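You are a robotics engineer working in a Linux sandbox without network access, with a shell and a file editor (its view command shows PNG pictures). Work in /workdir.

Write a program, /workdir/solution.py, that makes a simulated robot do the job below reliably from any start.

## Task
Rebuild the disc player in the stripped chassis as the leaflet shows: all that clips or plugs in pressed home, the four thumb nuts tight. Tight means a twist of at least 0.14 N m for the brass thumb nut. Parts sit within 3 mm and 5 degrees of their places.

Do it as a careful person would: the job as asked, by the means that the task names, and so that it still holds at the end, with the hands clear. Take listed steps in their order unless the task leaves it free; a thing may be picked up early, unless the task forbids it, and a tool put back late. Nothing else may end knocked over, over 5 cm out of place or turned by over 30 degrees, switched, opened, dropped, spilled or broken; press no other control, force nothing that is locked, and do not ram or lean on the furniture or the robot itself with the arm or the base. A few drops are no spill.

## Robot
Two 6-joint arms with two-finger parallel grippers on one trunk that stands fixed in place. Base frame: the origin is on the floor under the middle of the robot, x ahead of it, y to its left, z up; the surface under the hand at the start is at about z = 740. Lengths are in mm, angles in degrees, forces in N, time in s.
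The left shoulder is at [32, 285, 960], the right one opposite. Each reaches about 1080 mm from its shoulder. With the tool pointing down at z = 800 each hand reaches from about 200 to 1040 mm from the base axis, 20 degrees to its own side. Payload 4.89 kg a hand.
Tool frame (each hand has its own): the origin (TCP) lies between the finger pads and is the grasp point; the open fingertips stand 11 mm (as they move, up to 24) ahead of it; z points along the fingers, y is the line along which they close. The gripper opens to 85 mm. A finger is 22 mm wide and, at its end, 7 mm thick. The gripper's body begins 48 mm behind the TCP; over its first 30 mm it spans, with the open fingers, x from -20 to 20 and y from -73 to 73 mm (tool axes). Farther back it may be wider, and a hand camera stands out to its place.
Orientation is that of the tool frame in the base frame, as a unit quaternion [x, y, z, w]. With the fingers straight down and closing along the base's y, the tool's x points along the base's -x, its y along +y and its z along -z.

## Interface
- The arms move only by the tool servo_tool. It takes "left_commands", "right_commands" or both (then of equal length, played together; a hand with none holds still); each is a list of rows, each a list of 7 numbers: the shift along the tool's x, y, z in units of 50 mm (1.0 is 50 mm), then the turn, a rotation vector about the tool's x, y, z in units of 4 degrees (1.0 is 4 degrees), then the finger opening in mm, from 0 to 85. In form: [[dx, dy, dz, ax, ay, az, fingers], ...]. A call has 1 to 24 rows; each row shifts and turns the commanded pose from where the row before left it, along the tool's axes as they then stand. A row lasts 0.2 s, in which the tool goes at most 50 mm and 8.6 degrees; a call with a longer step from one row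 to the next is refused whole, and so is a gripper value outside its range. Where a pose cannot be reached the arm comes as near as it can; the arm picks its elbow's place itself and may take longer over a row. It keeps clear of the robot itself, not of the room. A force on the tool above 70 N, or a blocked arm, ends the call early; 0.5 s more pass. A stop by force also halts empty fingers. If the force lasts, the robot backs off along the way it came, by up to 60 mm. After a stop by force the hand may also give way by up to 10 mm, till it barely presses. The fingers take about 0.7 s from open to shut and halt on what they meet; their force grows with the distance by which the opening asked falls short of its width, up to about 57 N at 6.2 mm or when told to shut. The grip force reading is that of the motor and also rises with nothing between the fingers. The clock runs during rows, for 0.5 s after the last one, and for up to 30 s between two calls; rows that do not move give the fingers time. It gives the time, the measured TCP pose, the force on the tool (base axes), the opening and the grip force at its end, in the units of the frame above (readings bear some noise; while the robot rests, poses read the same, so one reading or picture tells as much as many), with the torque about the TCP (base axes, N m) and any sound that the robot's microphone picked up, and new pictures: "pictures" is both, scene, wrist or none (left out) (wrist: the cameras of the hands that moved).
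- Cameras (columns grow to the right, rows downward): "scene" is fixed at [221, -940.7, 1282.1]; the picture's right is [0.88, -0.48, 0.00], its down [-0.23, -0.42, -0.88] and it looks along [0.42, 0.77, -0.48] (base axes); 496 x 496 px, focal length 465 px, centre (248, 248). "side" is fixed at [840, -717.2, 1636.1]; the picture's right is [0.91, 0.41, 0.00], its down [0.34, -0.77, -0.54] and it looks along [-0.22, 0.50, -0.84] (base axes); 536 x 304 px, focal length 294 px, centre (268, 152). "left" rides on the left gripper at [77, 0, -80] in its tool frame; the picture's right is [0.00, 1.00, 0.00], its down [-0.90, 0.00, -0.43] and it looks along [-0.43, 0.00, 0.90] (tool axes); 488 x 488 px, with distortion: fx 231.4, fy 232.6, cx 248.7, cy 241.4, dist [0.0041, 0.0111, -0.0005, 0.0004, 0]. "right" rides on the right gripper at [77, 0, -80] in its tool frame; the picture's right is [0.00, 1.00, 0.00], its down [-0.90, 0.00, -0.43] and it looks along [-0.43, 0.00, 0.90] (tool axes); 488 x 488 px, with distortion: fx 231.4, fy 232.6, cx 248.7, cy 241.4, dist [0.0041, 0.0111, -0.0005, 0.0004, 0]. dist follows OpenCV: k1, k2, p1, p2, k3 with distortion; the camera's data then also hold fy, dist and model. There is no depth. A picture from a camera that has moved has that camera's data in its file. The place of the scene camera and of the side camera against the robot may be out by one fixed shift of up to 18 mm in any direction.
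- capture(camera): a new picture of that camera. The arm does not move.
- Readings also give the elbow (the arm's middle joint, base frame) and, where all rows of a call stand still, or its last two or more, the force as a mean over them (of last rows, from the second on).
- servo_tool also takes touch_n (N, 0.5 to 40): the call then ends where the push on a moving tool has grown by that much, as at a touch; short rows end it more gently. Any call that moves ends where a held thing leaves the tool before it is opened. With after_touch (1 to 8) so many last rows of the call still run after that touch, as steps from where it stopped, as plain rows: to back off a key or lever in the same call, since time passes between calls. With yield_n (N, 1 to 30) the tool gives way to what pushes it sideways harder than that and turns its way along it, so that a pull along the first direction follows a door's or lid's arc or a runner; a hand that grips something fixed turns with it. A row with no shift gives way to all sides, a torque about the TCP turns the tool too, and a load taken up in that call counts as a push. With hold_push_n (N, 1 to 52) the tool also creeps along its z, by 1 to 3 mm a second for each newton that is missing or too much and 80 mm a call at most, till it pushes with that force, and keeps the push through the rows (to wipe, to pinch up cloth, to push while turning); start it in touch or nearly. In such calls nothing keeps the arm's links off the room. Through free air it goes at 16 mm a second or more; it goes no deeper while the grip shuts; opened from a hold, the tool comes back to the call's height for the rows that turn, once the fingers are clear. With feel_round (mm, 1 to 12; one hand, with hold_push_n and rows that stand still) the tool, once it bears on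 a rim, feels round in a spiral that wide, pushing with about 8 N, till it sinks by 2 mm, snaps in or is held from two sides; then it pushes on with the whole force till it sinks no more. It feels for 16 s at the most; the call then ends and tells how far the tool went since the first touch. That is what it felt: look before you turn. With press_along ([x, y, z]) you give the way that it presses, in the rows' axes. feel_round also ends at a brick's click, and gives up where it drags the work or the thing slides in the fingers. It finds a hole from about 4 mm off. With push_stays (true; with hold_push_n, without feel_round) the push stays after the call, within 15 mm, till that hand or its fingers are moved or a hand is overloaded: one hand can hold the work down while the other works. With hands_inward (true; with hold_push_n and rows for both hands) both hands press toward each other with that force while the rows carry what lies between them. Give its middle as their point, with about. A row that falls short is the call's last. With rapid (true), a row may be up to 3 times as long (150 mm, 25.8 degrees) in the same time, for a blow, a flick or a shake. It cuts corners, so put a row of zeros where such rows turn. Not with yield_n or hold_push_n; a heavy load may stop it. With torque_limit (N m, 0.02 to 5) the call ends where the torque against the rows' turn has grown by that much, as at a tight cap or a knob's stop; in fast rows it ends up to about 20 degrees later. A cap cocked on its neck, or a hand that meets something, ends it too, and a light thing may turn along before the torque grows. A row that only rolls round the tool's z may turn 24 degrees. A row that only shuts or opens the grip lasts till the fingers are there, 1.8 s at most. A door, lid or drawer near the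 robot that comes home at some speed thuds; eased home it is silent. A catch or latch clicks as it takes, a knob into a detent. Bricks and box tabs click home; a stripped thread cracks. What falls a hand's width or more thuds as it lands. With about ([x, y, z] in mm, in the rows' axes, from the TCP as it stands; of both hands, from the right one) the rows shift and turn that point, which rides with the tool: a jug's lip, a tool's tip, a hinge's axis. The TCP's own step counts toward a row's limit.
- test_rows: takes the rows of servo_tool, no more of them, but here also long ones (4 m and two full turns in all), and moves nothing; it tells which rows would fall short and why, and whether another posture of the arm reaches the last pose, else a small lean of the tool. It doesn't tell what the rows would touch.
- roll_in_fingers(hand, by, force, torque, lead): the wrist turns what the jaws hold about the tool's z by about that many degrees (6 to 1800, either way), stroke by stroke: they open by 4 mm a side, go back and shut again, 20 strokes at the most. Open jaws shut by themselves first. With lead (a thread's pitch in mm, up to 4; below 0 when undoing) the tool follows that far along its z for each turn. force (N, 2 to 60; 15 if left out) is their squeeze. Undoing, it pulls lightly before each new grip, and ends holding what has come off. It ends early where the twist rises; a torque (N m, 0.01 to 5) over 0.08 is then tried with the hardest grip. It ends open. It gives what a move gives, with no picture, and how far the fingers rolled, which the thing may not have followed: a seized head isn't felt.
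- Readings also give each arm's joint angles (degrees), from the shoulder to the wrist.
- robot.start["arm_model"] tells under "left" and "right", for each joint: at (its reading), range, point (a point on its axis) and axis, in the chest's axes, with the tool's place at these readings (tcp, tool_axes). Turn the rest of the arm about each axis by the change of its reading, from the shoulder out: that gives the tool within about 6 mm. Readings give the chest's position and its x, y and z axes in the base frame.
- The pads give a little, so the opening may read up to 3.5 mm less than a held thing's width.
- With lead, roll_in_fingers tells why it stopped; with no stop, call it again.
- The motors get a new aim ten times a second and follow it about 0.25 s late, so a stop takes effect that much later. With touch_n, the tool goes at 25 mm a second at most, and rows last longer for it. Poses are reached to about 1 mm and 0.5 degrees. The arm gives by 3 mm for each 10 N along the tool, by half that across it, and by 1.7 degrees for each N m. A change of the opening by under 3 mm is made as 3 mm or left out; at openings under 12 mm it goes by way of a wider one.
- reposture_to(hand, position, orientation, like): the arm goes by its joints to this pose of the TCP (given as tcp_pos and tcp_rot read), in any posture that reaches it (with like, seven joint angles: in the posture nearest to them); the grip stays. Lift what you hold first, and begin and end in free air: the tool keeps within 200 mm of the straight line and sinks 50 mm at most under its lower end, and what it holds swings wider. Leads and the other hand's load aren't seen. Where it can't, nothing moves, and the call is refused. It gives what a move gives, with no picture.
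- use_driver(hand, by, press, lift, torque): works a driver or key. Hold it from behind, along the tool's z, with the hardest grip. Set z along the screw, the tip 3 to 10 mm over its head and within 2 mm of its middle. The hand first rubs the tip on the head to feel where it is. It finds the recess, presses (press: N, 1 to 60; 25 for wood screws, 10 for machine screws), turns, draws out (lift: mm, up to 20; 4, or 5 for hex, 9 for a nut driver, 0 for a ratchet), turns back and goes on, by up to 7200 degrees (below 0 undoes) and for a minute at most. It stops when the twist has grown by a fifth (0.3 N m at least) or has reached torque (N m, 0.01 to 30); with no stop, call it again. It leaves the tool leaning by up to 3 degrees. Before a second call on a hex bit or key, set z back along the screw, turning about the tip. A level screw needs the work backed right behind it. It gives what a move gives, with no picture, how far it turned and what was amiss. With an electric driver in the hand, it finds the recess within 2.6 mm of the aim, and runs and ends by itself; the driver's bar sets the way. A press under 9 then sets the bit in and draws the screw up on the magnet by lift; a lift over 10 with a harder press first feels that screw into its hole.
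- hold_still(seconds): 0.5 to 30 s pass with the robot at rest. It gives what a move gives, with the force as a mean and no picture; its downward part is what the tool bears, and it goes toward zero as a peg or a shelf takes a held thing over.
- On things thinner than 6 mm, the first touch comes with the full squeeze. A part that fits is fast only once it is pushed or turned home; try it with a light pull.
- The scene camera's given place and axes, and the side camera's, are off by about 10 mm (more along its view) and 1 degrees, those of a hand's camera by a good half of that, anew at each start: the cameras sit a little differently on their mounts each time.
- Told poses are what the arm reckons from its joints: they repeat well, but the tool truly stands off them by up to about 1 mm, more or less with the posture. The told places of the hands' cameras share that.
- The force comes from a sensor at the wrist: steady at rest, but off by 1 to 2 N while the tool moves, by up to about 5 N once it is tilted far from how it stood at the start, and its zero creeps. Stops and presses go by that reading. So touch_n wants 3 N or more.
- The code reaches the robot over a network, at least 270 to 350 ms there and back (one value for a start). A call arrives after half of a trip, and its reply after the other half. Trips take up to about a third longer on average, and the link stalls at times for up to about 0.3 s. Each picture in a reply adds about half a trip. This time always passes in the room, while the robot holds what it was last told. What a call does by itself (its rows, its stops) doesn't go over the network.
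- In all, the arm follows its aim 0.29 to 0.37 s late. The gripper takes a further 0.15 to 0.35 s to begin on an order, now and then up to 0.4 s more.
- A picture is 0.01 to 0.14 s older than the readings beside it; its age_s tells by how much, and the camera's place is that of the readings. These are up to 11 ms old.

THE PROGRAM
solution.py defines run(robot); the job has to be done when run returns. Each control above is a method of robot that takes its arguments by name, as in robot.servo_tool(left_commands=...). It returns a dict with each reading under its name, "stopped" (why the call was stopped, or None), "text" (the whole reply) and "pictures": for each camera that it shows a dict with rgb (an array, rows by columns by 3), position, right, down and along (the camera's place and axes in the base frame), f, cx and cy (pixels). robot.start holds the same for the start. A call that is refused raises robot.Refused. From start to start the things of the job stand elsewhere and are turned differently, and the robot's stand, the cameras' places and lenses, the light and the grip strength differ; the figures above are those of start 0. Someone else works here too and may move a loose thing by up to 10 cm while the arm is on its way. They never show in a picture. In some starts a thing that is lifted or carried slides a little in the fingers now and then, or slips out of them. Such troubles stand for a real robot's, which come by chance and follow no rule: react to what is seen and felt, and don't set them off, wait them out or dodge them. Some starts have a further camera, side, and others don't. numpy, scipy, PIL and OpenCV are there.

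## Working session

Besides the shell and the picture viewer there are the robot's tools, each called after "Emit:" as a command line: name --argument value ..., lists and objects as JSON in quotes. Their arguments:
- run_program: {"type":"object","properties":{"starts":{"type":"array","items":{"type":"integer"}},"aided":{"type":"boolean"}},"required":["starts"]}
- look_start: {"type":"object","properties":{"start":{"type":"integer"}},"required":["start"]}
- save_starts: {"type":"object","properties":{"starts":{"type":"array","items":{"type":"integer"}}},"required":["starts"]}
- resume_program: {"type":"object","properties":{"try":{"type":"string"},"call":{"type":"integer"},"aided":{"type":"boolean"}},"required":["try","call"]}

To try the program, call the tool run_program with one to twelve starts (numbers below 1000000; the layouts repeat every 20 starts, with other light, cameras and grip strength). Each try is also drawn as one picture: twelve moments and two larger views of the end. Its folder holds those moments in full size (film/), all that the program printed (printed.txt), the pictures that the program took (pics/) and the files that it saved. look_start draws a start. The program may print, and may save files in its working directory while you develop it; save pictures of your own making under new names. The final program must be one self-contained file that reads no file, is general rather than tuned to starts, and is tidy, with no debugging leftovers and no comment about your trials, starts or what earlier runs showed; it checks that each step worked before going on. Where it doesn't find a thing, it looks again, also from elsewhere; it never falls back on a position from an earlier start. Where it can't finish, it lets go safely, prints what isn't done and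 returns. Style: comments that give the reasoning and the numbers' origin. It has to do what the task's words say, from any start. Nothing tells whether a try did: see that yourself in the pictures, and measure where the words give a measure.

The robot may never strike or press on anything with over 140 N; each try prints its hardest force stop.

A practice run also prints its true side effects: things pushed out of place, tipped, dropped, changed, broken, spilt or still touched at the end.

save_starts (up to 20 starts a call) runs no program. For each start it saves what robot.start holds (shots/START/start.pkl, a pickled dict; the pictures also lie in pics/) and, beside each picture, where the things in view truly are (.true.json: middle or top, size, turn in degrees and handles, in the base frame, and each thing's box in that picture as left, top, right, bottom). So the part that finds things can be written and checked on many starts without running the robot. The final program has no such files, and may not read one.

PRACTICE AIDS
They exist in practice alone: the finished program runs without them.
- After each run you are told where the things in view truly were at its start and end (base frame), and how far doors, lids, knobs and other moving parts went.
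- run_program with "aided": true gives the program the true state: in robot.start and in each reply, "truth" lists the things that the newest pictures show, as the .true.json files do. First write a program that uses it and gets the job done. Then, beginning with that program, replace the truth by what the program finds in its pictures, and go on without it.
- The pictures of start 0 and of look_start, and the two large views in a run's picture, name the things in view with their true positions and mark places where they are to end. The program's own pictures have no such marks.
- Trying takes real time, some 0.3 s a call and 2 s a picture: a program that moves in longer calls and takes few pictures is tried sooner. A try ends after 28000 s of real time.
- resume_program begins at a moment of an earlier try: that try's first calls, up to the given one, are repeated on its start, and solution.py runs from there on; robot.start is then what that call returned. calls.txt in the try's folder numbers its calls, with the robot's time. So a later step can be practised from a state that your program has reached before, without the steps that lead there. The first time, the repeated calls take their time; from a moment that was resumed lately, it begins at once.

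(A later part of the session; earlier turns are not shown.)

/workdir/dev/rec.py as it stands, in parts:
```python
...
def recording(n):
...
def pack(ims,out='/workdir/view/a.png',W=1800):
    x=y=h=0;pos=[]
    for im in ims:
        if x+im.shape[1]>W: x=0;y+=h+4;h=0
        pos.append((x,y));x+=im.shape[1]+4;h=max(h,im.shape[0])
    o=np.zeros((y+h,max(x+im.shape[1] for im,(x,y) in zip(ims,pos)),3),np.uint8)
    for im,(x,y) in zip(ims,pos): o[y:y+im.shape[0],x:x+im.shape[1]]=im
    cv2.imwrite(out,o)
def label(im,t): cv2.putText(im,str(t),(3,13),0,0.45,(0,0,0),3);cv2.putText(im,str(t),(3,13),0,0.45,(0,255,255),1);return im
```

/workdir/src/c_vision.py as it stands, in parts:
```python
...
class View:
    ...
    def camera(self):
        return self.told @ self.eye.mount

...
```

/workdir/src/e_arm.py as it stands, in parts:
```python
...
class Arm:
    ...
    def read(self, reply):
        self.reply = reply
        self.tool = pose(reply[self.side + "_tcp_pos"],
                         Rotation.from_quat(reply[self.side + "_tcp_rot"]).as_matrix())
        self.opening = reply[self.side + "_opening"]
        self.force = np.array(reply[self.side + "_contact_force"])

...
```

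```bash
cd /workdir && cat src/a_geometry.py src/b_models.py
```

```text
import functools
import itertools
from dataclasses import dataclass

import cv2
import numpy as np
from scipy.spatial.transform import Rotation

# ---------------------------------------------------------------------------------------------
# Poses: 4 x 4 matrices, lengths in mm, angles in degrees
# ---------------------------------------------------------------------------------------------

X, Y, Z = np.eye(3)


def pose(position=(0, 0, 0), rotation=None):
    matrix = np.eye(4)
    matrix[:3, 3] = position
    if rotation is not None:
        matrix[:3, :3] = rotation
    return matrix


def shift(x, y, z):
    return pose((x, y, z))


def turn(axis, degrees):
    return pose(rotation=cv2.Rodrigues(np.asarray(axis, float) * np.radians(degrees))[0])


def inverse(matrix):
    return pose(-matrix[:3, :3].T @ matrix[:3, 3], matrix[:3, :3].T)


def apply(matrix, points):
    return np.asarray(points, float) @ matrix[:3, :3].T + matrix[:3, 3]


def twist(step):
    """The pose of a small step: three shifts, then a rotation vector in degrees."""
    return pose(step[:3], cv2.Rodrigues(np.radians(np.asarray(step[3:], float)))[0])


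def step_of(matrix):
    """The reverse of twist()."""
    return np.r_[matrix[:3, 3], Rotation.from_matrix(matrix[:3, :3]).as_rotvec(degrees=True)]


def adjoint(frame):
    """Turns a small step along a frame's axes into the same step along its parent's."""
    rotation = frame[:3, :3]
    lever = np.radians(np.cross(frame[:3, 3], rotation.T).T)
    return np.block([[rotation, lever], [np.zeros((3, 3)), rotation]])


def moved(matrix, offset):
    """The pose shifted along the base axes."""
    return pose(offset) @ matrix


def apart(a, b):
    """Distance and angle between two poses."""
    step = step_of(inverse(a) @ b)
    return np.linalg.norm(step[:3]), np.linalg.norm(step[3:])


def unit(vectors):
    return vectors / np.maximum(np.linalg.norm(vectors, axis=-1, keepdims=True), 1e-9)


def swing(start, end):
    """The least rotation that takes one direction to another."""
    axis = np.cross(start, end)
    if np.linalg.norm(axis) < 1e-9 and start @ end < 0:
        axis = np.cross(start, X if abs(start[0]) < 0.9 else Y)
        return turn(unit(axis), 180)
    return turn(unit(axis), np.degrees(np.arctan2(np.linalg.norm(axis), start @ end)))


def angle(a, b):
    """Between two unit vectors."""
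    return np.degrees(np.arccos(np.clip(a @ b, -1, 1)))


def wrap(degrees):
    return (degrees + 180) % 360 - 180


# ---------------------------------------------------------------------------------------------
# Solids: unions of boxes and cylinders, for seeing and for keeping clear
# ---------------------------------------------------------------------------------------------

def box(material, x, y, z):
    return [(material, -1, *np.sort([x, y, z]).T)]


def rod(material, centre, diameter, span, axis=2):
    """A cylinder along an axis; centre holds its other two coordinates."""
    low = np.insert(np.array(centre, float) - diameter / 2, axis, min(span))
    high = np.insert(np.array(centre, float) + diameter / 2, axis, max(span))
    return [(material, axis, low, high)]


def spot(material, centre, diameter, z):
    """A hole or a printed disc in a face that looks up: only its outline matters."""
    return rod(material, centre, diameter, (z - 0.5, z + 0.1 / diameter))


def mirrored(pieces, axis=1):
    flip = np.where(np.arange(3) == axis, -1, 1)
    return pieces + [(material, along, np.minimum(low * flip, high * flip),
                      np.maximum(low * flip, high * flip))
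                     for material, along, low, high in pieces]


def across(width):
    return -width / 2, width / 2


class Solid:
    def __init__(self, pieces):
        self.pieces = pieces
        self.material = np.array([piece[0] for piece in pieces])
        self.axis, self.low, self.high = (np.array([piece[k] for piece in pieces])
                                          for k in (1, 2, 3))
        self.middle, self.half = (self.low + self.high) / 2, (self.high - self.low) / 2
        self.round = (self.axis[:, None] >= 0) & (self.axis[:, None] != np.arange(3))
        self.radius = (self.half * self.round).max(1)
        self.centre = (self.low.min(0) + self.high.max(0)) / 2
        self.size = self.high.max(0) - self.low.min(0)
        self.extent = np.linalg.norm(self.size) / 2
        self.cache = {}

    def cast(self, origin, rays):
        """Where rays first meet the solid: distance (inf for a miss), piece, and face (the
        axis of its normal, or 3 for a round side)."""
        rays = np.where(np.abs(rays) < 1e-9, 1e-9, rays)
        offset = np.atleast_2d(origin)[:, None] - self.middle
        mid, width = -offset / rays[:, None], self.half / np.abs(rays[:, None])
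        a = np.maximum((rays * rays) @ self.round.T, 1e-12)
        b = (rays[:, None] * offset * self.round).sum(2)
        root = b * b - a * ((offset * offset * self.round).sum(2) - self.radius ** 2)
        chord = np.sqrt(np.maximum(root, 0))
        is_box = self.axis < 0
        enter = np.dstack([mid - width, np.where(is_box, -np.inf, (-b - chord) / a)])
        leave = np.minimum((mid + width).min(2), np.where(is_box, np.inf, (chord - b) / a))
        first = enter.max(2)
        first = np.where((first < leave) & (first > 0), first, np.inf)
        piece, each = first.argmin(1), np.arange(len(rays))
        return first[each, piece], piece, enter[each, piece].argmax(1)

    def distance(self, points, pieces=slice(None)):
        """Signed distance of points from the solid, or from some of its pieces."""
        offset, curved = np.abs(points[:, None] - self.middle[pieces]), self.round[pieces]
        radial = np.sqrt((offset * offset * curved).sum(2)) - self.radius[pieces]
        out = np.dstack([np.where(curved, -1e3, offset - self.half[pieces]),
                         np.where(self.axis[pieces] < 0, -1e3, radial)])
        return (np.linalg.norm(np.maximum(out, 0), axis=2) + np.minimum(out.max(2), 0)).min(1)

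    def least_distance(self, points, limit):
        """The least of these distances, if under limit; what lies far apart is sifted out first."""
        reach = max(limit, 0)
        points = points[(np.abs(points - self.centre) < self.size / 2 + reach).all(1)]
        if len(points):
            near = ((self.low < points.max(0) + reach) & (self.high > points.min(0) - reach)).all(1)
            if near.any():
                return min(limit, self.distance(points, near).min())
        return limit

    def creases(self, spacing):
        """Points along every box edge and cylinder rim, with their tangents."""
        if spacing not in self.cache:
            points, tangents = [], []
            for middle, half, along, radius in zip(self.middle, self.half, self.axis, self.radius):
                for k in range(3) if along < 0 else [along]:
                    w, u, v = np.roll(np.eye(3), -k, axis=0)
                    if along < 0:
                        line = spread(half[k], spacing)[:, None] * w
                        for a, b in itertools.product((-1, 1), repeat=2):
                            points.append(middle + half * (a * u + b * v) + line)
                            tangents.append(np.tile(w, (len(line), 1)))
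                    else:
                        count = max(8, int(2 * np.pi * radius / spacing))
                        phase = np.linspace(0, 2 * np.pi, count, endpoint=False)[:, None]
                        for end in (-1, 1):
                            points.append(middle + end * half * w
                                          + radius * (np.cos(phase) * u + np.sin(phase) * v))
                            tangents.append(np.cos(phase) * v - np.sin(phase) * u)
            self.cache[spacing] = np.vstack(points), np.vstack(tangents)
        return self.cache[spacing]

    def outline(self, eye, spacing):
        """The creases, and the two lines along which each cylinder's side turns from the eye."""
        points, tangents = ([each] for each in self.creases(spacing))
        for i in np.flatnonzero(self.axis >= 0):
            w = np.eye(3)[self.axis[i]]
            toward = (eye - self.middle[i]) * self.round[i]
            sine = self.radius[i] / max(np.linalg.norm(toward), 1e-9)
            line = spread(self.half[i] @ w, spacing)[:, None] * w
            for side in (-1, 1) if sine < 1 else ():
                out = unit(toward) * sine + side * np.cross(w, unit(toward)) * np.sqrt(1 - sine ** 2)
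                points.append(self.middle[i] + self.radius[i] * out + line)
                tangents.append(np.tile(w, (len(line), 1)))
        return np.vstack(points), np.vstack(tangents)


def spread(half, spacing):
    """Even steps from -half to half, short of the ends; none on a line under 2 mm."""
    count = max(1, round(2 * half / spacing)) if half >= 1 else 0
    return half * (2 * (np.arange(count) + 0.5) / max(count, 1) - 1)


def first_hit(things, origin, rays):
    """Distance along each unit ray to the nearest of the things, given as (solid, pose)."""
    nearest = np.full(len(rays), np.inf)
    for solid, place in things:
        back = inverse(place)
        start, local = apply(back, origin), rays @ back[:3, :3].T
        near = np.linalg.norm(np.cross(solid.centre - start, local), axis=1) < solid.extent
        if near.any():
            nearest[near] = np.minimum(nearest[near], solid.cast(start, local[near])[0])
    return nearest


def clearance(a, b, limit):
    """The gap between two things given as (solid, pose), exact up to limit.

    The nearest points of two such solids lie on a crease of one of them."""
    gap = limit
    if (np.linalg.norm(apply(a[1], a[0].centre) - apply(b[1], b[0].centre))
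            > a[0].extent + b[0].extent + limit):
        return gap
    for (one, here), (other, there) in ((a, b), (b, a)):
        if one.extent < 400:  # the furniture's long creases would only cost time
            gap = other.least_distance(apply(inverse(there) @ here, one.creases(3)[0]), gap)
    return gap
# ---------------------------------------------------------------------------------------------
# The hand, the workplace and the parts. Sizes that the task does not give were measured in
# the hand cameras' pictures, to about 0.3 mm.
# ---------------------------------------------------------------------------------------------

def fingertip(opening):
    """How far the fingertips stand ahead of the TCP: 11 mm when open, and more as their
    57.5 mm links swing in."""
    return np.sqrt(57.5 ** 2 - (opening / 2 - 5.7) ** 2) - 33


def pads(opening):
    """The finger pads, true enough to measure by: rubber on a pale core, with round corners."""
    face, tip, pieces = opening / 2, fingertip(opening), []
    for material, span in (("rubber", (face, face + 1.3)), ("core", (face + 1.3, face + 6.5))):
        pieces += (box(material, (-11, 11), span, (tip - 37.5, tip - 4.5))
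                   + box(material, (-6.5, 6.5), span, (tip - 37.5, tip))
                   + mirrored(rod(material, (6.5, tip - 4.5), 9, span, axis=1), axis=0))
    return Solid(mirrored(pieces))


@functools.cache
def hand(opening):
    """The room that the hand takes up, in the tool frame; opening in whole millimetres."""
    face, tip = opening / 2, fingertip(opening)
    finger = (box("", (-11, 11), (face, face + 7), (tip - 38, tip))
              + box("", (-8, 8), (face + 7, face + 13), (tip - 40, tip - 4))
              + box("", (-15, 15), (face, face + 31), (tip - 60, tip - 39))
              + box("", (-20, 20), (0, face + 31), (-70, -47))
              + box("", (-20, 20), (0, 60 + opening / 6), (-105, min(tip - 75, -55))))
    return Solid(mirrored(finger) + rod("", (0, 0), 78, (-200, -84))
                 + box("", (-58, -30), (-20, 20), (-127, -76))  # connector
                 + box("", (30, 70), (-7, 7), (-127, -97))  # the camera's stalk
                 + box("", (63, 100), (-15, 15), (-118, -76)))  # the camera


# The player's frame: origin on the mat under the middle of the chassis, x toward the rear
# wall, y toward the mains board. Each part's own frame lies as the part does in the player.
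FLOOR, MAT_THICKNESS = 15, 8
MAT = np.array([[-115, -440], [205, 440]])
STUDS = [(64, 64), (64, -48), (-48, 64), (-48, -48)]


def peg(centre, diameter, base, shoulder, top):
    """A post with a snap peg on it."""
    return rod("white", centre, diameter, (base, shoulder)) + rod("white", centre, 3.5, (shoulder, top))


CHASSIS = Solid(
    box("steel", (-100, 100), across(361), (11.5, FLOOR))
    + mirrored(box("steel", (-100, 100), (178.1, 180.5), (FLOOR, 59))
               + box("steel", (-100, -96.7), (169, 178.1), (FLOOR, 45.3))  # the panel's ribs
               + box("steel", (-85.6, -82), (169, 178.1), (FLOOR, 45.3)))
    + box("steel", (97.6, 100), (-180.5, 122.5), (FLOOR, 59))  # the rear wall and its notch
    + box("steel", (97.6, 100), (122.5, 153.7), (FLOOR, 28.8))
    + box("steel", (97.6, 100), (153.7, 180.5), (FLOOR, 59))
    + sum((peg(centre, 8, FLOOR, 22.5, 29) for centre in
           [*itertools.product((-46, 50), (-91, -165)), *itertools.product((-50, 52), (111, 165))]), [])
    + sum((rod("metal", centre, 5, (FLOOR, 44)) for centre in STUDS), [])
    + sum((box("black", x, y, (FLOOR, 35.4)) for x in ((-74.5, -71.25), (-68.75, -65.5))
           for y in ((-73, -62), (-170, -159))), []))  # the display's guides

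# The workplace is furnished round the chassis: mat, bench, wall, shelf, the foam holders that
# the parts come in, and the leaflet on its stand, which leans back by 27.5 degrees.
GROUND = Solid(box("mat", *MAT.T, (-MAT_THICKNESS, 0))
               + box("wood", (-385, 420), (-900, 550), (-60, -MAT_THICKNESS)))
FURNITURE = Solid(box("", (415, 600), (-900, 900), (-60, 900)) + box("", (-1100, -96), (622, 900), (-60, 900)))
LEAFLET = Solid(box("paper", (0, 12), (-203, 217), (0, 297)))
LEAFLET_PLACE = shift(226, 0, -MAT_THICKNESS) @ turn(Y, 27.5)
TUNER_HOLDER = shift(85.5, -312, 8)
HOLDERS = Solid(
    box("pink", (67, 104), (-316, -308), (0, 8))
    + sum((box("pink", x, y, (0, 20)) for x in ((144, 152), (154, 162))
           for y in ((-420, -410), (-334, -324))), []))


def eyelets(xs, y):
    return mirrored(sum((spot("pad", (x, y), 8.8, 1.6) + spot("hole", (x, y), 4.5, 1.6) for x in xs), []))


DECODER = Solid(
    box("green", across(130), across(88), (0, 1.6)) + eyelets((-58, 38), 37)
    + rod("navy", (0, 0), 20, (1.6, 27.6)) + spot("metal", (0, 0), 15.3, 27.6)  # capacitor
    + box("black", (-50, -26), (-11, 15), (1.6, 4.6))  # chip
    + peg((-38, 24), 7, 1.6, 4.4, 11.3) + peg((-38, -20), 7, 1.6, 4.4, 11.3)
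    + box("black", (-12, 24.7), (-34.9, -27.1), (1.6, 9.3))  # the tuner's socket
    + box("black", (50.3, 63.3), (-28, 36), (1.6, 15.7)))  # jacks
MAINS = Solid(
    box("brown", across(130), across(68), (0, 1.6)) + eyelets((-58, 44), 27)
    + box("yellow", (-9.8, 17.6), across(25.6), (1.6, 27))  # transformer
    + box("black", (-1, 9), across(26.2), (1.6, 27.3))
    + rod("black", (47, 0), 19.5, (1.6, 21.6)) + spot("metal", (47, 0), 15, 21.6)  # capacitor
    + mirrored(box("metal", (-44.7, -35.3), (10.4, 17.2), (1.6, 13.4))))  # fuse clips
SWITCH = Solid(
    mirrored(box("black", (1.7, 5.25), across(37.8), (0, 27.8)), axis=0)  # flanges
    + box("black", across(10.5), across(30), (0, 27.8))
    + box("black", (-19.6, -5.25), across(23.6), (0, 23.6))
    + box("red", (5.25, 7.4), across(15.8), (8, 21)))
FUSE = Solid(rod("white", (0, 0), 5.6, (-10, 10), axis=1) + mirrored(rod("metal", (0, 0), 6.2, (10, 16), axis=1)))
TUNER = Solid(
    box("metal", across(42), across(11.6), (0, 26.6))
    + box("metal", (-15, 3), across(2), (-6.6, 0)) + box("metal", (8.5, 15.5), across(2), (-6.6, 0))
    + rod("brass", (0, 18), 7.7, (21, 30), axis=0))
COOLER = Solid(
    box("metal", across(28), across(54), (0, 2.8)) + mirrored(spot("hole", (0, 22), 4.5, 2.8))
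    + sum((box("metal", across(28), 4.75 * k + np.array(across(1.5)), (2.8, 21)) for k in range(-3, 4)), []))
DAMPER = Solid(rod("blue", (0, 0), 16, (0, 12)) + rod("hole", (0, 0), 5.6, (-0.02, 12.02)))
DRIVE = Solid(
    box("black", across(136), across(136), (0, 7))
    + mirrored(mirrored(spot("hole", (56, 56), 6, 7)), axis=0)
    + rod("black", (0, 0), 23.7, (7, 17)) + rod("black", (0, 0), 28.3, (17, 21))  # motor, turntable
    + rod("brass", (0, 0), 12, (21, 23)) + rod("white", (-34, 30), 27, (7, 8.2))  # hub, gear
    + box("metal", (26, 52), across(26), (7, 14)) + box("metal", (-68, -64), across(75.4), (7, 14.7))
    + mirrored(rod("black", (0, 62), 9.8, (7, 23.5)) + rod("black", (0, 62), 3.5, (23.5, 31))))
NUT = Solid(rod("brass", (0, 0), 19.2, (3.2, 12.8)) + rod("brass", (0, 0), 11.5, (0, 3.2))
            + rod("hole", (0, 0), 5.4, (-0.02, 12.82)))
BRIDGE = Solid(
    box("black", across(23.6), across(138), (0, 4)) + mirrored(spot("hole", (0, 62), 4.6, 4))
    + mirrored(box("black", (9.6, 11.8), across(107.5), (4, 8)), axis=0)
    + rod("black", (0, 0), 31.8, (4, 14)) + spot("white", (0, 0), 21.7, 14) + spot("black", (0, 0), 5.8, 14))
DISPLAY = Solid(box("blue", across(1.6), across(100), (0, 36)) + box("glass", (-8.6, -0.8), across(71.6), (12, 32.3)))
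PANEL = Solid(box("black", across(10), across(355), (0, 46)))
```

```bash
cd /workdir && cat src/c_vision.py
```

```text
# ---------------------------------------------------------------------------------------------
# Seeing: fitting the edges of a solid to the hand cameras' pictures
# ---------------------------------------------------------------------------------------------

class View:
    """One picture of a hand camera."""

    def __init__(self, picture, eye, opening):
        self.eye, self.opening = eye, opening
        self.focal = np.array([picture["f"], picture.get("fy", picture["f"])])
        self.centre = np.array([picture["cx"], picture["cy"]])
        self.dist = picture.get("dist", np.zeros(5))
        self.told = told_place(picture)
        self.rgb = picture["rgb"]
        self.image = cv2.GaussianBlur(self.rgb.astype(np.float32), (0, 0), 0.6)

    @property
    def camera(self):
        return self.told @ self.eye.mount

    @property
    def tool(self):
        return self.told @ inverse(self.eye.told)

    def hiders(self, things):
        """The hand and these things, in the camera's frame."""
        back = inverse(self.camera)
        return ([(hand(round(self.opening)), inverse(self.eye.on_tool))]
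                + [(solid, back @ place) for solid, place in things])

    def edges(self, solid, place, things, reach):
        spacing = np.clip(round(solid.extent / 20) / 2 + 0.5, 1, 3)
        return Edges(self, solid, inverse(self.camera) @ place, self.hiders(things), reach, spacing)

    def project(self, points):
        """Pixels of points given in the camera's frame, by OpenCV's lens model."""
        depth = np.maximum(points[..., 2], 1e-3)
        x, y = np.clip(points[..., 0] / depth, -2, 2), np.clip(points[..., 1] / depth, -2, 2)
        k1, k2, p1, p2, k3 = self.dist
        r = x * x + y * y
        scale = 1 + r * (k1 + r * (k2 + r * k3))
        return np.stack([x * scale + 2 * p1 * x * y + p2 * (r + 2 * x * x),
                         y * scale + p1 * (r + 2 * y * y) + 2 * p2 * x * y],
                        axis=-1) * self.focal + self.centre

    def inside(self, pixels, border=6):
        return ((pixels > border) & (pixels < np.array(self.rgb.shape[1::-1]) - border)).all(-1)


def told_place(picture):
    axes = np.column_stack([picture["right"], picture["down"], picture["along"]])
    return pose(picture["position"], Rotation.from_matrix(axes).as_matrix())


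def sample(image, pixels):
    """Bilinear lookup of an array of pixels whose last axis is (column, row)."""
    grid = pixels.reshape(-1, pixels.shape[-2], 2).astype(np.float32)
    found = cv2.remap(image, grid, None, cv2.INTER_LINEAR, borderMode=cv2.BORDER_REPLICATE)
    return found.reshape(pixels.shape[:-1] + image.shape[2:])


class Edges:
    """The edges that a solid should show in a view, and the contrast found across each.

    place is the solid's pose in the camera's frame; hiders are (solid, pose) in that frame too.
    strength[i, k] tells how much of an edge lies offsets[k] pixels beside point i, and
    slope[i] how far that point's image moves across the edge for each unit of a twist()."""

    def __init__(self, view, solid, place, hiders, reach, spacing):
        eye = inverse(place)[:3, 3]
        points, tangents = solid.outline(eye, spacing)
        seen = apply(place, points)
        keep = view.inside(view.project(seen)) & (seen[:, 2] > 20)
        points, tangents, seen = points[keep], tangents[keep], seen[keep]
        self.points = points[:0]
        if not keep.any():
            return
        # Two rays pass the edge by a hair: it shows if one of them ends there, and if they
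        # end on different faces, depths or materials.
        depth, ray = np.linalg.norm(points - eye, axis=1), unit(points - eye)
        aside = np.cross(ray, tangents)
        (d1, piece1, face1), (d2, piece2, face2) = (
            solid.cast(eye, unit(points + side * 0.004 * unit(aside) - eye)) for side in (-1, 1))
        d1, d2 = np.minimum(d1, 1e4), np.minimum(d2, 1e4)
        keep = (np.abs(np.minimum(d1, d2) - depth) < 0.5) & (np.linalg.norm(aside, axis=1) > 0.25)
        keep &= ((np.abs(d1 - d2) > 0.7) | (face1 != face2)
                 | (solid.material[piece1] != solid.material[piece2]))
        if keep.any():
            keep[keep] = first_hit(hiders, np.zeros(3), unit(seen[keep])) > depth[keep] - 1.5
        self.points, seen = points[keep], seen[keep]
        if not keep.any():
            return
        self.pixels = view.project(seen)
        motion = np.stack([view.project(seen + 0.01 * axis) - self.pixels
                           for axis in place[:3, :3].T], axis=1) / 0.01
        along = unit(np.einsum("nk,nkp->np", tangents[keep], motion))
        self.normals = along[:, ::-1] * (1, -1)
        push = np.einsum("nkp,np->nk", motion, self.normals)
        self.slope = np.hstack([push, np.radians(np.cross(self.points, push))])
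        # Colour profiles in half-pixel steps, on three lines side by side to tame the grain.
        steps = np.arange(-reach - 1, reach + 1.1, 0.5)
        self.offsets = steps[1:-1]
        lines = (self.pixels[:, None, None] + np.array([-1.3, 0, 1.3])[:, None, None]
                 * along[:, None, None] + steps[:, None] * self.normals[:, None, None])
        colour = sample(view.image, lines)
        profile = colour.mean(1)
        self.contrast = np.linalg.norm(profile[:, 2:] - profile[:, :-2], axis=2)
        askew = np.linalg.norm(colour[:, 2] - colour[:, 0], axis=2)[:, 1:-1] / 2.6
        # Saturating at about 10 levels a pixel keeps a glint from outvoting a faint true edge.
        clear = np.maximum(self.contrast - askew - 1.5, 0)
        self.strength = clear / (clear + 10)

    def __len__(self):
        return len(self.points)

    def nearest(self, expected, width):
        """For each point, the offset of the likeliest edge near the expected one, and a weight."""
        c = self.contrast
        peak = (c[:, 1:-1] >= c[:, :-2]) & (c[:, 1:-1] > c[:, 2:])
        bend = np.minimum(c[:, :-2] - 2 * c[:, 1:-1] + c[:, 2:], -1e-6)
        where = self.offsets[1:-1] + 0.25 * np.clip((c[:, :-2] - c[:, 2:]) / bend, -1, 1)
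        worth = peak * self.strength[:, 1:-1] / (1 + ((where - expected[:, None]) / width) ** 2) ** 2
        each, best = np.arange(len(c)), worth.argmax(1)
        return where[each, best], worth[each, best]


def best_step(sets, slopes, start):
    """The step, a few units from start at most, that lays the edges on the most contrast.

    A random search that narrows on its best tries, so that no single wrong edge can trap it."""
    strength, slope = np.vstack([edges.strength for edges in sets]), np.vstack(slopes)
    random = np.random.default_rng(0)
    few = random.permutation(len(slope))[:500]
    strength, slope = strength[few], slope[few]
    ridge = strength - cv2.blur(strength, (17, 1), borderType=cv2.BORDER_REFLECT)
    mean, root = np.zeros(len(start)), np.eye(len(start))
    best = mean
    for count, soften in ((2500, 2.5), (800, 2.0), (600, 1.5), (400, 1.0)):
        table = np.pad(cv2.GaussianBlur(ridge, (13, 1), soften), ((0, 0), (1, 1)))
        tries = np.vstack([best, mean + random.normal(size=(count, len(start))) @ root.T])
        column = np.rint(2 * tries @ slope.T).astype(int) + table.shape[1] // 2
        score = table[np.arange(len(slope)), np.clip(column, 0, table.shape[1] - 1)].mean(1)
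        score -= 0.002 * ((tries - start) ** 2).sum(1)
        top = tries[np.argsort(-score)[:20]]
        best, mean = top[0], top[:8].mean(0)
        root = np.linalg.cholesky(np.cov(top.T) + 0.001 * np.eye(len(start)))
    return best


def refine_step(sets, slopes, start, width):
    """Robust least squares on the nearest edges; a unit away from start costs as much as a
    pixel's miss at one point."""
    slope, step = np.vstack(slopes), np.zeros(len(start))
    for narrowing in (1.5, 1.2, 1.0, 1.0):
        found = [edges.nearest(each @ step, width * narrowing) for edges, each in zip(sets, slopes)]
        offset, weight = (np.concatenate(column) for column in zip(*found))
        step = np.linalg.solve((slope.T * weight) @ slope + np.eye(len(start)),
                               (slope.T * weight) @ offset + start)
    return step


def leeway(frame, shifts, turns):
    """How far a thing may be off, along and about a frame's axes, as steps in the thing's own."""
    return adjoint(frame) * np.r_[shifts, turns]


def fit(solid, place, views, freedom, things=(), reach=12):
    """The solid's pose that best suits the views, and how well it does (0 to 1).

    freedom is a leeway() round place; reach is how many pixels off the first guess may be."""
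    total, sets = np.zeros(6), []
    for reach, width in [(reach, None)] * (reach > 5) + [(5, 2.0), (4, 1.2), (4, 0.8)]:
        sets = [edges for edges in (view.edges(solid, place, things, reach) for view in views) if len(edges)]
        if sum(map(len, sets)) < 12:
            return place, 0.0
        slopes = [edges.slope @ freedom for edges in sets]
        step = refine_step(sets, slopes, -total, width) if width else best_step(sets, slopes, -total)
        total, place = total + step, place @ twist(freedom @ step)
    return place, np.concatenate([edges.nearest(each @ step, 1.2)[1] for edges, each in zip(sets, slopes)]).mean()


def find_fingers(eye, views):
    """A first correction of the camera's seat, which may be out by 20 mm along its view."""
    tries = []
    for along in (0, -9, 9, -18, 18):
        eye.mount = shift(0, 0, along)
        tries.append((calibrate(eye, views)[1], eye.mount))
    eye.mount = max(tries, key=lambda each: each[0])[1]


def calibrate(eye, views, frame=None):
    """Corrects the camera's seat by its own fingers and, if its pose is roughly given, by the
    chassis. Returns the chassis's pose and the fit's worth.

    The fingers fix where the camera sits; the chassis, seen from several sides, how it is turned."""
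    freedom = np.diag([5, 5, 5] + [0.05 if frame is None else 0.5] * 3 + [3, 3, 2, 0.02, 0.02, 0.6])
    total = np.zeros(12)
    rough = [(28, None), (10, None)] if frame is None else [(10, None)]
    for reach, width in rough + [(5, 2.0), (4, 1.2), (4, 0.8), (4, 0.8)]:
        sets, slopes = [], []
        for view in views:
            place = inverse(eye.on_tool)
            seen = [(Edges(view, pads(view.opening), place, [], reach, 1), place, 0)]
            if frame is not None:
                seen.append((view.edges(CHASSIS, frame, (), reach), inverse(view.camera) @ frame, 1))
            for edges, place, moves in seen:
                if len(edges):
                    sets.append(edges)
                    slopes.append(np.c_[-edges.slope @ adjoint(inverse(place)), moves * edges.slope] @ freedom)
        if width:
            step = refine_step(sets, slopes, -total, width)
        else:  # the rough search moves one thing only: the camera, or else the chassis
            step, free = np.zeros(12), slice(0, 3) if frame is None else slice(6, 12)
            step[free] = best_step(sets, [each[:, free] for each in slopes], -total[free])
        total += step
        eye.mount = eye.mount @ twist((freedom @ step)[:6])
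        frame = None if frame is None else frame @ twist((freedom @ step)[6:])
    return frame, np.concatenate([edges.nearest(each @ step, 1.2)[1] for edges, each in zip(sets, slopes)]).mean()
```

```bash
cd /workdir && cat src/e_arm.py src/f_workplace.py dev/x_survey.py dev/rec.py dev/all.py
```

```text
# ---------------------------------------------------------------------------------------------
# One arm: its kinematics, its moves and its camera
# ---------------------------------------------------------------------------------------------

DOWN = pose(rotation=np.diag([-1.0, 1.0, -1.0]))  # fingers down, camera toward the robot


class Trouble(Exception):
    """A step did not work out; it may be tried again."""


class Eye:
    """A hand camera's seat: told is its pose on the tool as reported, mount the correction."""

    def __init__(self, told):
        self.told, self.mount = told, np.eye(4)

    @property
    def on_tool(self):
        return self.told @ self.mount


class Arm:
    # Read off robot.start["arm_model"]: link lengths, and how far the upper arm, the forearm
    # and the wrist stand toward the robot's middle from the first joint's axis.
    UPPER, FORE, WRIST, TOOL = 425, 392, 100, 242
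    INSETS = 138, 7, 134

    def __init__(self, robot, side):
        self.robot, self.side = robot, side
        self.sign = 1 if side == "left" else -1
        model = robot.start["arm_model"][side]
        self.root = np.add(robot.start["chest position"], model["point"][0])
        self.limits = np.delete(np.array(model["range"]), 2, axis=0) + (4, -4)  # the third is fixed
        self.read(robot.start)
        self.aim, self.jaw = self.tool, min(self.opening, 85)
        self.eye = Eye(inverse(self.tool) @ told_place(robot.start["pictures"][side]))

    def read(self, reply):
        self.reply = reply
        self.tool = pose(reply[self.side + "_tcp_pos"],
                         Rotation.from_quat(reply[self.side + "_tcp_rot"]).as_matrix())
        self.opening = reply[self.side + "_opening"]
        self.force = np.array(reply[self.side + "_contact_force"])

    def joints(self, tool):
        """The six joint angles for a tool pose, elbow up and wrist behind; None if out of reach."""
        wrist = tool[:3, 3] - self.TOOL * tool[:3, 2] - self.root
        radius = np.hypot(*wrist[:2])
        if radius < self.INSETS[2] + 30:
            return None
        heading = np.arctan2(wrist[1], wrist[0]) + self.sign * np.arcsin(self.INSETS[2] / radius)
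        ahead = np.array([np.cos(heading), np.sin(heading), 0])
        left = np.cross(Z, ahead)
        link = unit(np.cross(tool[:3, 2], left))
        x, z = (wrist - self.WRIST * link) @ np.array([ahead, Z]).T
        cosine = (x * x + z * z - self.UPPER ** 2 - self.FORE ** 2) / (2 * self.UPPER * self.FORE)
        if abs(cosine) > 0.985:  # a straight elbow cannot follow small moves
            return None
        elbow = np.arccos(cosine)
        shoulder = np.arctan2(x, z) - np.arctan2(self.FORE * np.sin(elbow), self.UPPER + self.FORE * cosine)
        found = np.degrees([-self.sign * heading, shoulder, elbow,
                            shoulder + elbow + np.arctan2(link[2], link @ ahead),
                            np.arccos(-self.sign * tool[:3, 2] @ left),
                            -self.sign * np.arctan2(link @ tool[:3, 1], -link @ tool[:3, 0])])
        within = (found > self.limits[:, 0]) & (found < self.limits[:, 1])
        return found if within.all() and 25 < found[4] < 155 else None  # the wrist locks at 0 and 180

    def chain(self, joints):
        """The tool pose at these joint angles, and balls (x, y, z, radius) that cover the arm."""
        frame = pose(self.root) @ turn(Z, -self.sign * joints[0])
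        upper = frame @ turn(Y, joints[1])
        fore = upper @ shift(0, 0, self.UPPER) @ turn(Y, joints[2])
        link = fore @ shift(0, -self.sign * self.INSETS[2], self.FORE) @ turn(Y, -joints[3])
        wrist = link @ shift(self.WRIST, 0, 0) @ turn(X, self.sign * (joints[4] - 90))
        tool = wrist @ shift(0, 0, -self.TOOL) @ turn(Z, self.sign * joints[5]) @ DOWN
        a, b, c = -self.sign * np.array(self.INSETS)
        spans = [(upper, (0, a, 150), (0, a, self.UPPER), 62), (fore, (0, b, 0), (0, b, self.FORE), 48),
                 (fore, (0, self.sign * 10, 0), (0, a, 0), 62),
                 (fore, (0, self.sign * 18, self.FORE), (0, c, self.FORE), 46),
                 (link, (-20, 0, 0), (self.WRIST, 0, 0), 46), (wrist, (0, 0, 20), (0, 0, -60), 46)]
        return tool, np.vstack([np.c_[apply(place, np.linspace(start, end, 8)), np.full(8, radius)]
                                for place, start, end, radius in spans])

    def rows(self, poses, jaw, stride):
        """servo_tool's rows through these poses: at most stride mm and 8.3 degrees each."""
        rows, last = [], self.aim
        for goal in poses:
            step = step_of(inverse(last) @ goal)
            count = max(1, int(np.ceil(max(np.linalg.norm(step[:3]) / stride, np.linalg.norm(step[3:]) / 8.3))))
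            start = last
            for k in range(1, count + 1):
                here = start @ twist(step * k / count)
                rows.append(([*(step_of(inverse(last) @ here) / (50, 50, 50, 4, 4, 4)), jaw], here))
                last = here
        return rows

    def move(self, poses, jaw=None, stride=48, rest=0, look=False, **options):
        """Moves through the poses and rests for some rows. Tells whether it got to the end."""
        self.jaw = self.jaw if jaw is None else float(np.clip(jaw, 0, 85))
        rows = self.rows(list(poses) + [poses[-1] if poses else self.aim] * rest, self.jaw, stride)
        while rows:
            now, rows = rows[:24], rows[24:]
            self.read(self.robot.servo_tool(**{self.side + "_commands": [row for row, _ in now]},
                                            pictures="wrist" if look and not rows else "none", **options))
            self.aim = now[-1][1]
            if self.reply["stopped"] or "out of reach" in self.reply["text"]:
                self.aim = self.tool
                return False
        return True

    def view(self):
        """The picture that came with the last move, or a new one."""
        pictures = self.reply.get("pictures") or {}
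        if self.side not in pictures:
            pictures = self.robot.capture(camera=self.side)["pictures"]
        return View(pictures[self.side], self.eye, self.opening)
# ---------------------------------------------------------------------------------------------
# The workplace as the program knows it, and ways through it
# ---------------------------------------------------------------------------------------------

CRUISE = 90  # height of the lowest point on long ways: the finished player is 65 mm high


class Workplace:
    def __init__(self, frame):
        self.frame, self.parts = frame, []

    def fixtures(self):
        return ([(solid, self.frame) for solid in (GROUND, CHASSIS, HOLDERS, FURNITURE)]
                + [(LEAFLET, self.frame @ LEAFLET_PLACE)])

    def things(self, but=()):
        return self.fixtures() + [(part.kind.solid, part.place) for part in self.parts
                                  if part.place is not None and part not in but]

    def gap(self, arm, tool, opening, things, load=None, limit=10):
        """The room left round the hand and its load (solid, pose in the tool), up to limit;
        -inf where the arm cannot go."""
        joints = arm.joints(tool)
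        if joints is None:
            return -np.inf
        balls = arm.chain(joints)[1]
        for solid, place in self.fixtures():
            if (solid.distance(apply(inverse(place), balls[:, :3])) < balls[:, 3] + 8).any():
                return -np.inf
        moving = [(hand(round(opening)), tool)] + ([(load[0], tool @ load[1])] if load else [])
        for one, other in itertools.product(moving, things):
            limit = clearance(one, other, limit)
            if limit < -2:
                break
        return limit

    def aloft(self, arm, tool, load, height):
        """The pose lifted till all of hand and load is this far over the mat."""
        moving = [(hand(40), tool)] + ([(load[0], tool @ load[1])] if load else [])
        lowest = min(apply(place, solid.creases(3)[0])[:, 2].min() for solid, place in moving)
        lifted = moved(tool, Z * max(0, self.frame[2, 3] + height - lowest))
        inward = unit((arm.root - tool[:3, 3]) * (1, 1, 0))
        for back in (0, 30, 60):  # far out, the arm has to draw in to get up
            if arm.joints(moved(lifted, inward * back)) is not None:
                return moved(lifted, inward * back)
        return lifted

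    def route(self, arm, start, goal, opening, things, load=None):
        """Poses that lead from start to goal in free air, or None.

        The middle part runs evenly in the joints, which keeps it inside their ranges."""
        near = apart(start, goal)[0] < 130
        for height, room in [(0, 12)] * int(near) + [(CRUISE, 2), (CRUISE + 70, 2)]:
            up, over = (self.aloft(arm, end, load, height) for end in (start, goal))
            ends = arm.joints(up), arm.joints(over)
            if ends[0] is None or ends[1] is None:
                continue
            count = int(max(apart(up, over)[0] / 42, np.abs(ends[1] - ends[0]).max() / 7.5)) + 1
            middle = [arm.chain(joints)[0] for joints in np.linspace(*ends, count + 1)[1:-1]]
            halves = [a @ twist(step_of(inverse(a) @ b) * share) for a, b in ((start, up), (over, goal))
                      for share in (0.3, 0.6, 1.0) if apart(a, b)[0] > 1]
            if all(self.gap(arm, each, opening, things, load, room) >= room for each in halves + middle):
                # The arm lags its aim by about 0.3 s; a second row at a corner keeps it square.
                return ([up, up] * int(apart(start, up)[0] > 1) + middle
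                        + [over, over] * int(apart(over, goal)[0] > 1) + [goal])
        return None
exec(open('/workdir/dev/all.py').read())
def aimed(arm,place,camera,yaw,tilt):
    tool=place.frame@turn(Z,yaw)@turn(Y,tilt)@DOWN
    return moved(tool,apply(place.frame,camera)-(tool@arm.eye.on_tool)[:3,3])
def run(robot):
    t0=time.time()
    A={h:Arm(robot,h) for h in('left','right')}
    C=[t for t in robot.start['truth'] if 'chassis' in t['name']][0]['centre']
    W=Workplace(shift(C[0],C[1],748));log=[];truth={}
    def keep(a,tag):
        r=a.reply;log.append((tag,a.side,r['pictures'][a.side],a.opening,a.tool))
        for t in r['truth']: truth[t['name'],tuple(t['centre'])]=t
    def go(a,goal,jaw=None,look=True):
        p=W.route(a,a.aim,goal,85,W.things())
        if p is None: print('no route',a.side,goal[:3,3]);return False
        ok=a.move(p,jaw,rest=1,look=look)
        (None if ok else print(a.side,a.reply['text'][:300]));return ok
    for a in A.values(): keep(a,'start')
    go(A['right'],shift(400,-330,1000)@DOWN,look=False)
    for h in('left','right'):
        a=A[h];s=a.sign
        go(a,shift(590,s*60,1040)@DOWN);keep(a,'over')
        for cam,yaw,tilt,jaw in[((-90,s*20,200),0,0,60),((-20,s*160,200),-s*75,0,25),((0,-s*30,200),s*75,0,85),((-140,s*120,190),0,-12,85)]:
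            if go(a,aimed(a,W,cam,yaw,tilt),jaw): keep(a,'cal')
        for x,y in[(-240,270),(-100,270),(40,270),(180,270),(180,400),(40,400),(-100,400),(-240,400)]:
            for dx,dy in[(0,0),(0,-30),(-30,0),(-30,-30),(0,-60),(-60,0),(-60,-60),(30,0),(30,-30),(0,-90)]:
                g=aimed(a,W,(x+dx,s*(y+dy),220),0,12)
                if W.gap(a,g,85,W.things())>5 and go(a,g): keep(a,'survey');break
        go(a,shift(400,s*330,1000)@DOWN,look=False)
    pickle.dump(dict(log=log,truth=list(truth.values()),start={k:v for k,v in robot.start.items() if k!='pictures'},C=C),open('survey.pkl','wb'));print(time.time()-t0)
exec(open('/workdir/dev/all.py').read())
def recording(n):
    D=pickle.load(open(f'/workdir/data/s{n}.pkl','rb'));E={};V={'left':[],'right':[]}
    for tag,h,p,g,T in D['log']:
        if h not in E: E[h]=Eye(inverse(T)@told_place(p))
        v=View(p,E[h],g);v.tag=tag;v.T=T;V[h].append(v)
    f=f'/workdir/data/cal{n}.pkl'
    if os.path.exists(f):
        c=pickle.load(open(f,'rb'));D['frame']=c['frame']
        for h in E: E[h].mount=c[h]
    return D,E,V
def overlay(v,items,k=1.,gain=1.4,crop=None,size=None):
    """items: (solid, world pose[, things])"""
    P=[]
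    for it in items:
        e=v.edges(it[0],it[1],it[2] if len(it)>2 else (),2) if it[1] is not None else Edges(v,it[0],inverse(v.eye.on_tool),[],2,1)
        if len(e): P.append(e.pixels)
    P=np.vstack(P) if P else np.zeros((0,2))
    lo,hi=np.array([0,0]),np.array([488,488])
    if crop and len(P): lo=np.maximum(P.min(0)-crop,0).astype(int);hi=np.minimum(P.max(0)+crop,487).astype(int)
    if size: k=size/(hi-lo).max()
    im=cv2.resize(np.ascontiguousarray(v.rgb[lo[1]:hi[1],lo[0]:hi[0],::-1]),None,fx=k,fy=k,interpolation=cv2.INTER_CUBIC);im=(255*(im/255.)**(1/gain)).astype(np.uint8)
    for p in (P-lo+.5)*k-.5: cv2.circle(im,tuple(np.rint(p*8).astype(int).tolist()),5,(255,0,255),-1,cv2.LINE_AA,3)
    return np.ascontiguousarray(im[::-1,::-1])
def pack(ims,out='/workdir/view/a.png',W=1800):
    x=y=h=0;pos=[]
    for im in ims:
        if x+im.shape[1]>W: x=0;y+=h+4;h=0
        pos.append((x,y));x+=im.shape[1]+4;h=max(h,im.shape[0])
    o=np.zeros((y+h,max(x+im.shape[1] for im,(x,y) in zip(ims,pos)),3),np.uint8)
    for im,(x,y) in zip(ims,pos): o[y:y+im.shape[0],x:x+im.shape[1]]=im
    cv2.imwrite(out,o)
def label(im,t): cv2.putText(im,str(t),(3,13),0,0.45,(0,0,0),3);cv2.putText(im,str(t),(3,13),0,0.45,(0,255,255),1);return im
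import glob as _g, pickle, time, os, sys
for _f in sorted(_g.glob('/workdir/src/*.py')): exec(compile(open(_f).read(),_f,'exec'),globals())
np.set_printoptions(precision=2,suppress=True,linewidth=170)
```

View /workdir/start0/pics/000_scene.png

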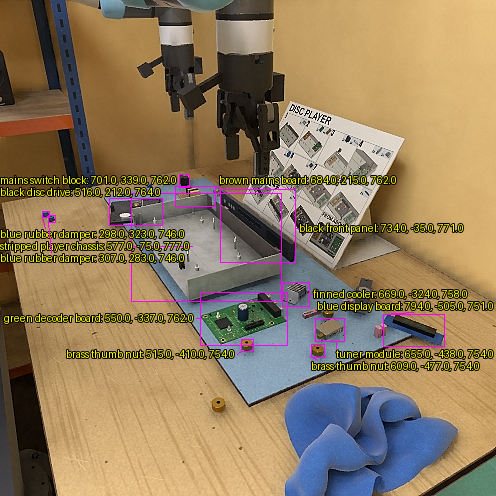

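```bash
cd /workdir && cat > dev/t_views.py <<'E'
exec(open('/workdir/dev/rec.py').read())
n=int(sys.argv[1])
D,E,V=recording(n)
ims=[label(np.ascontiguousarray(v.rgb[::-1,::-1,::-1]),f'{h} {v.tag} {(v.camera[:3,3]-D["frame"][:3,3]).round()}') for h in V for v in V[h] if v.tag in('survey',)]
pack(ims,W=1980)
for t in D['truth']: print(t['name'],np.round(np.array(t['centre'])-D['frame'][:3,3],1),{k:v for k,v in t.items() if k not in('name','centre','box')})
E
python dev/t_views.py 20
```

```text
stripped player chassis [ 0.3 -0.7 29.6] {'size': [361.0, 200.0, 59.0], 'yaw': -90.0, 'tilt': 0, 'foot_top_z': [748.0, 807.0]}
mains switch block [124.3 413.3  14.6] {'size': [38.0, 28.0, 28.0], 'yaw': 77.0, 'tilt': 0, 'foot_top_z': [748.0, 776.0]}
blue rubber damper [-278.7  397.3   -1.4] {'size': [16.0, 16.0, 12.0], 'yaw': 168.0, 'tilt': 0, 'foot_top_z': [740.0, 752.0]}
blue rubber damper [-269.7  357.3   -1.4] {'size': [16.0, 16.0, 12.0], 'yaw': -122.0, 'tilt': 0, 'foot_top_z': [740.0, 752.0]}
blue rubber damper [183.3 259.3   6.6] {'size': [16.0, 16.0, 12.0], 'yaw': -33.0, 'tilt': 0, 'foot_top_z': [748.0, 760.0]}
blue rubber damper [ 25.3 448.3  -0.4] {'size': [16.0, 16.0, 12.0], 'yaw': -180.0, 'tilt': 90, 'foot_top_z': [737.0, 758.0]}
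black disc drive [-60.7 286.3  16.6] {'size': [136.0, 136.0, 32.0], 'yaw': -16.0, 'tilt': 0, 'foot_top_z': [748.0, 780.0]}
blue display board [ 217.3 -430.7    3.6] {'size': [100.0, 10.0, 36.0], 'yaw': -58.0, 'tilt': 97, 'foot_top_z': [740.0, 762.0]}
black front panel [157.3  39.3  23.6] {'size': [355.0, 10.0, 46.0], 'yaw': -90.0, 'tilt': 0, 'foot_top_z': [748.0, 794.0]}
brown mains board [107.3 289.3  14.6] {'size': [68.0, 130.0, 28.0], 'yaw': 0.0, 'tilt': 0, 'foot_top_z': [748.0, 776.0]}
green decoder board [ -26.7 -262.7   14.6] {'size': [88.0, 136.0, 28.0], 'yaw': -90.0, 'tilt': 0, 'foot_top_z': [748.0, 776.0]}
white ceramic fuse [231.3 371.3  -4.4] {'size': [32.0, 6.0, 6.0], 'yaw': -143.0, 'tilt': 135, 'foot_top_z': [739.0, 747.0]}
finned cooler [  92.3 -249.7   10.6] {'size': [54.0, 28.0, 21.0], 'yaw': 25.0, 'tilt': 0, 'foot_top_z': [748.0, 769.0]}
tuner module [  78.3 -363.7    6.6] {'size': [12.0, 51.0, 33.0], 'yaw': 167.0, 'tilt': 90, 'foot_top_z': [748.0, 760.0]}
brass thumb nut [ -61.7 -335.7    6.6] {'size': [19.0, 19.0, 13.0], 'yaw': -179.0, 'tilt': 0, 'foot_top_z': [748.0, 761.0]}
brass thumb nut [  32.3 -402.7    6.6] {'size': [19.0, 19.0, 13.0], 'yaw': 46.0, 'tilt': 0, 'foot_top_z': [748.0, 761.0]}
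brass thumb nut [ 108.3 -329.7    6.6] {'size': [19.0, 19.0, 13.0], 'yaw': 79.0, 'tilt': 0, 'foot_top_z': [748.0, 761.0]}
brass thumb nut [-152.7 -421.7   -1.4] {'size': [19.0, 19.0, 13.0], 'yaw': 80.0, 'tilt': 0, 'foot_top_z': [740.0, 753.0]}
grey clamp bridge [ 207.3 -310.7    7.6] {'size': [138.0, 32.0, 14.0], 'yaw': 43.0, 'tilt': 8, 'foot_top_z': [740.0, 770.0]}
```

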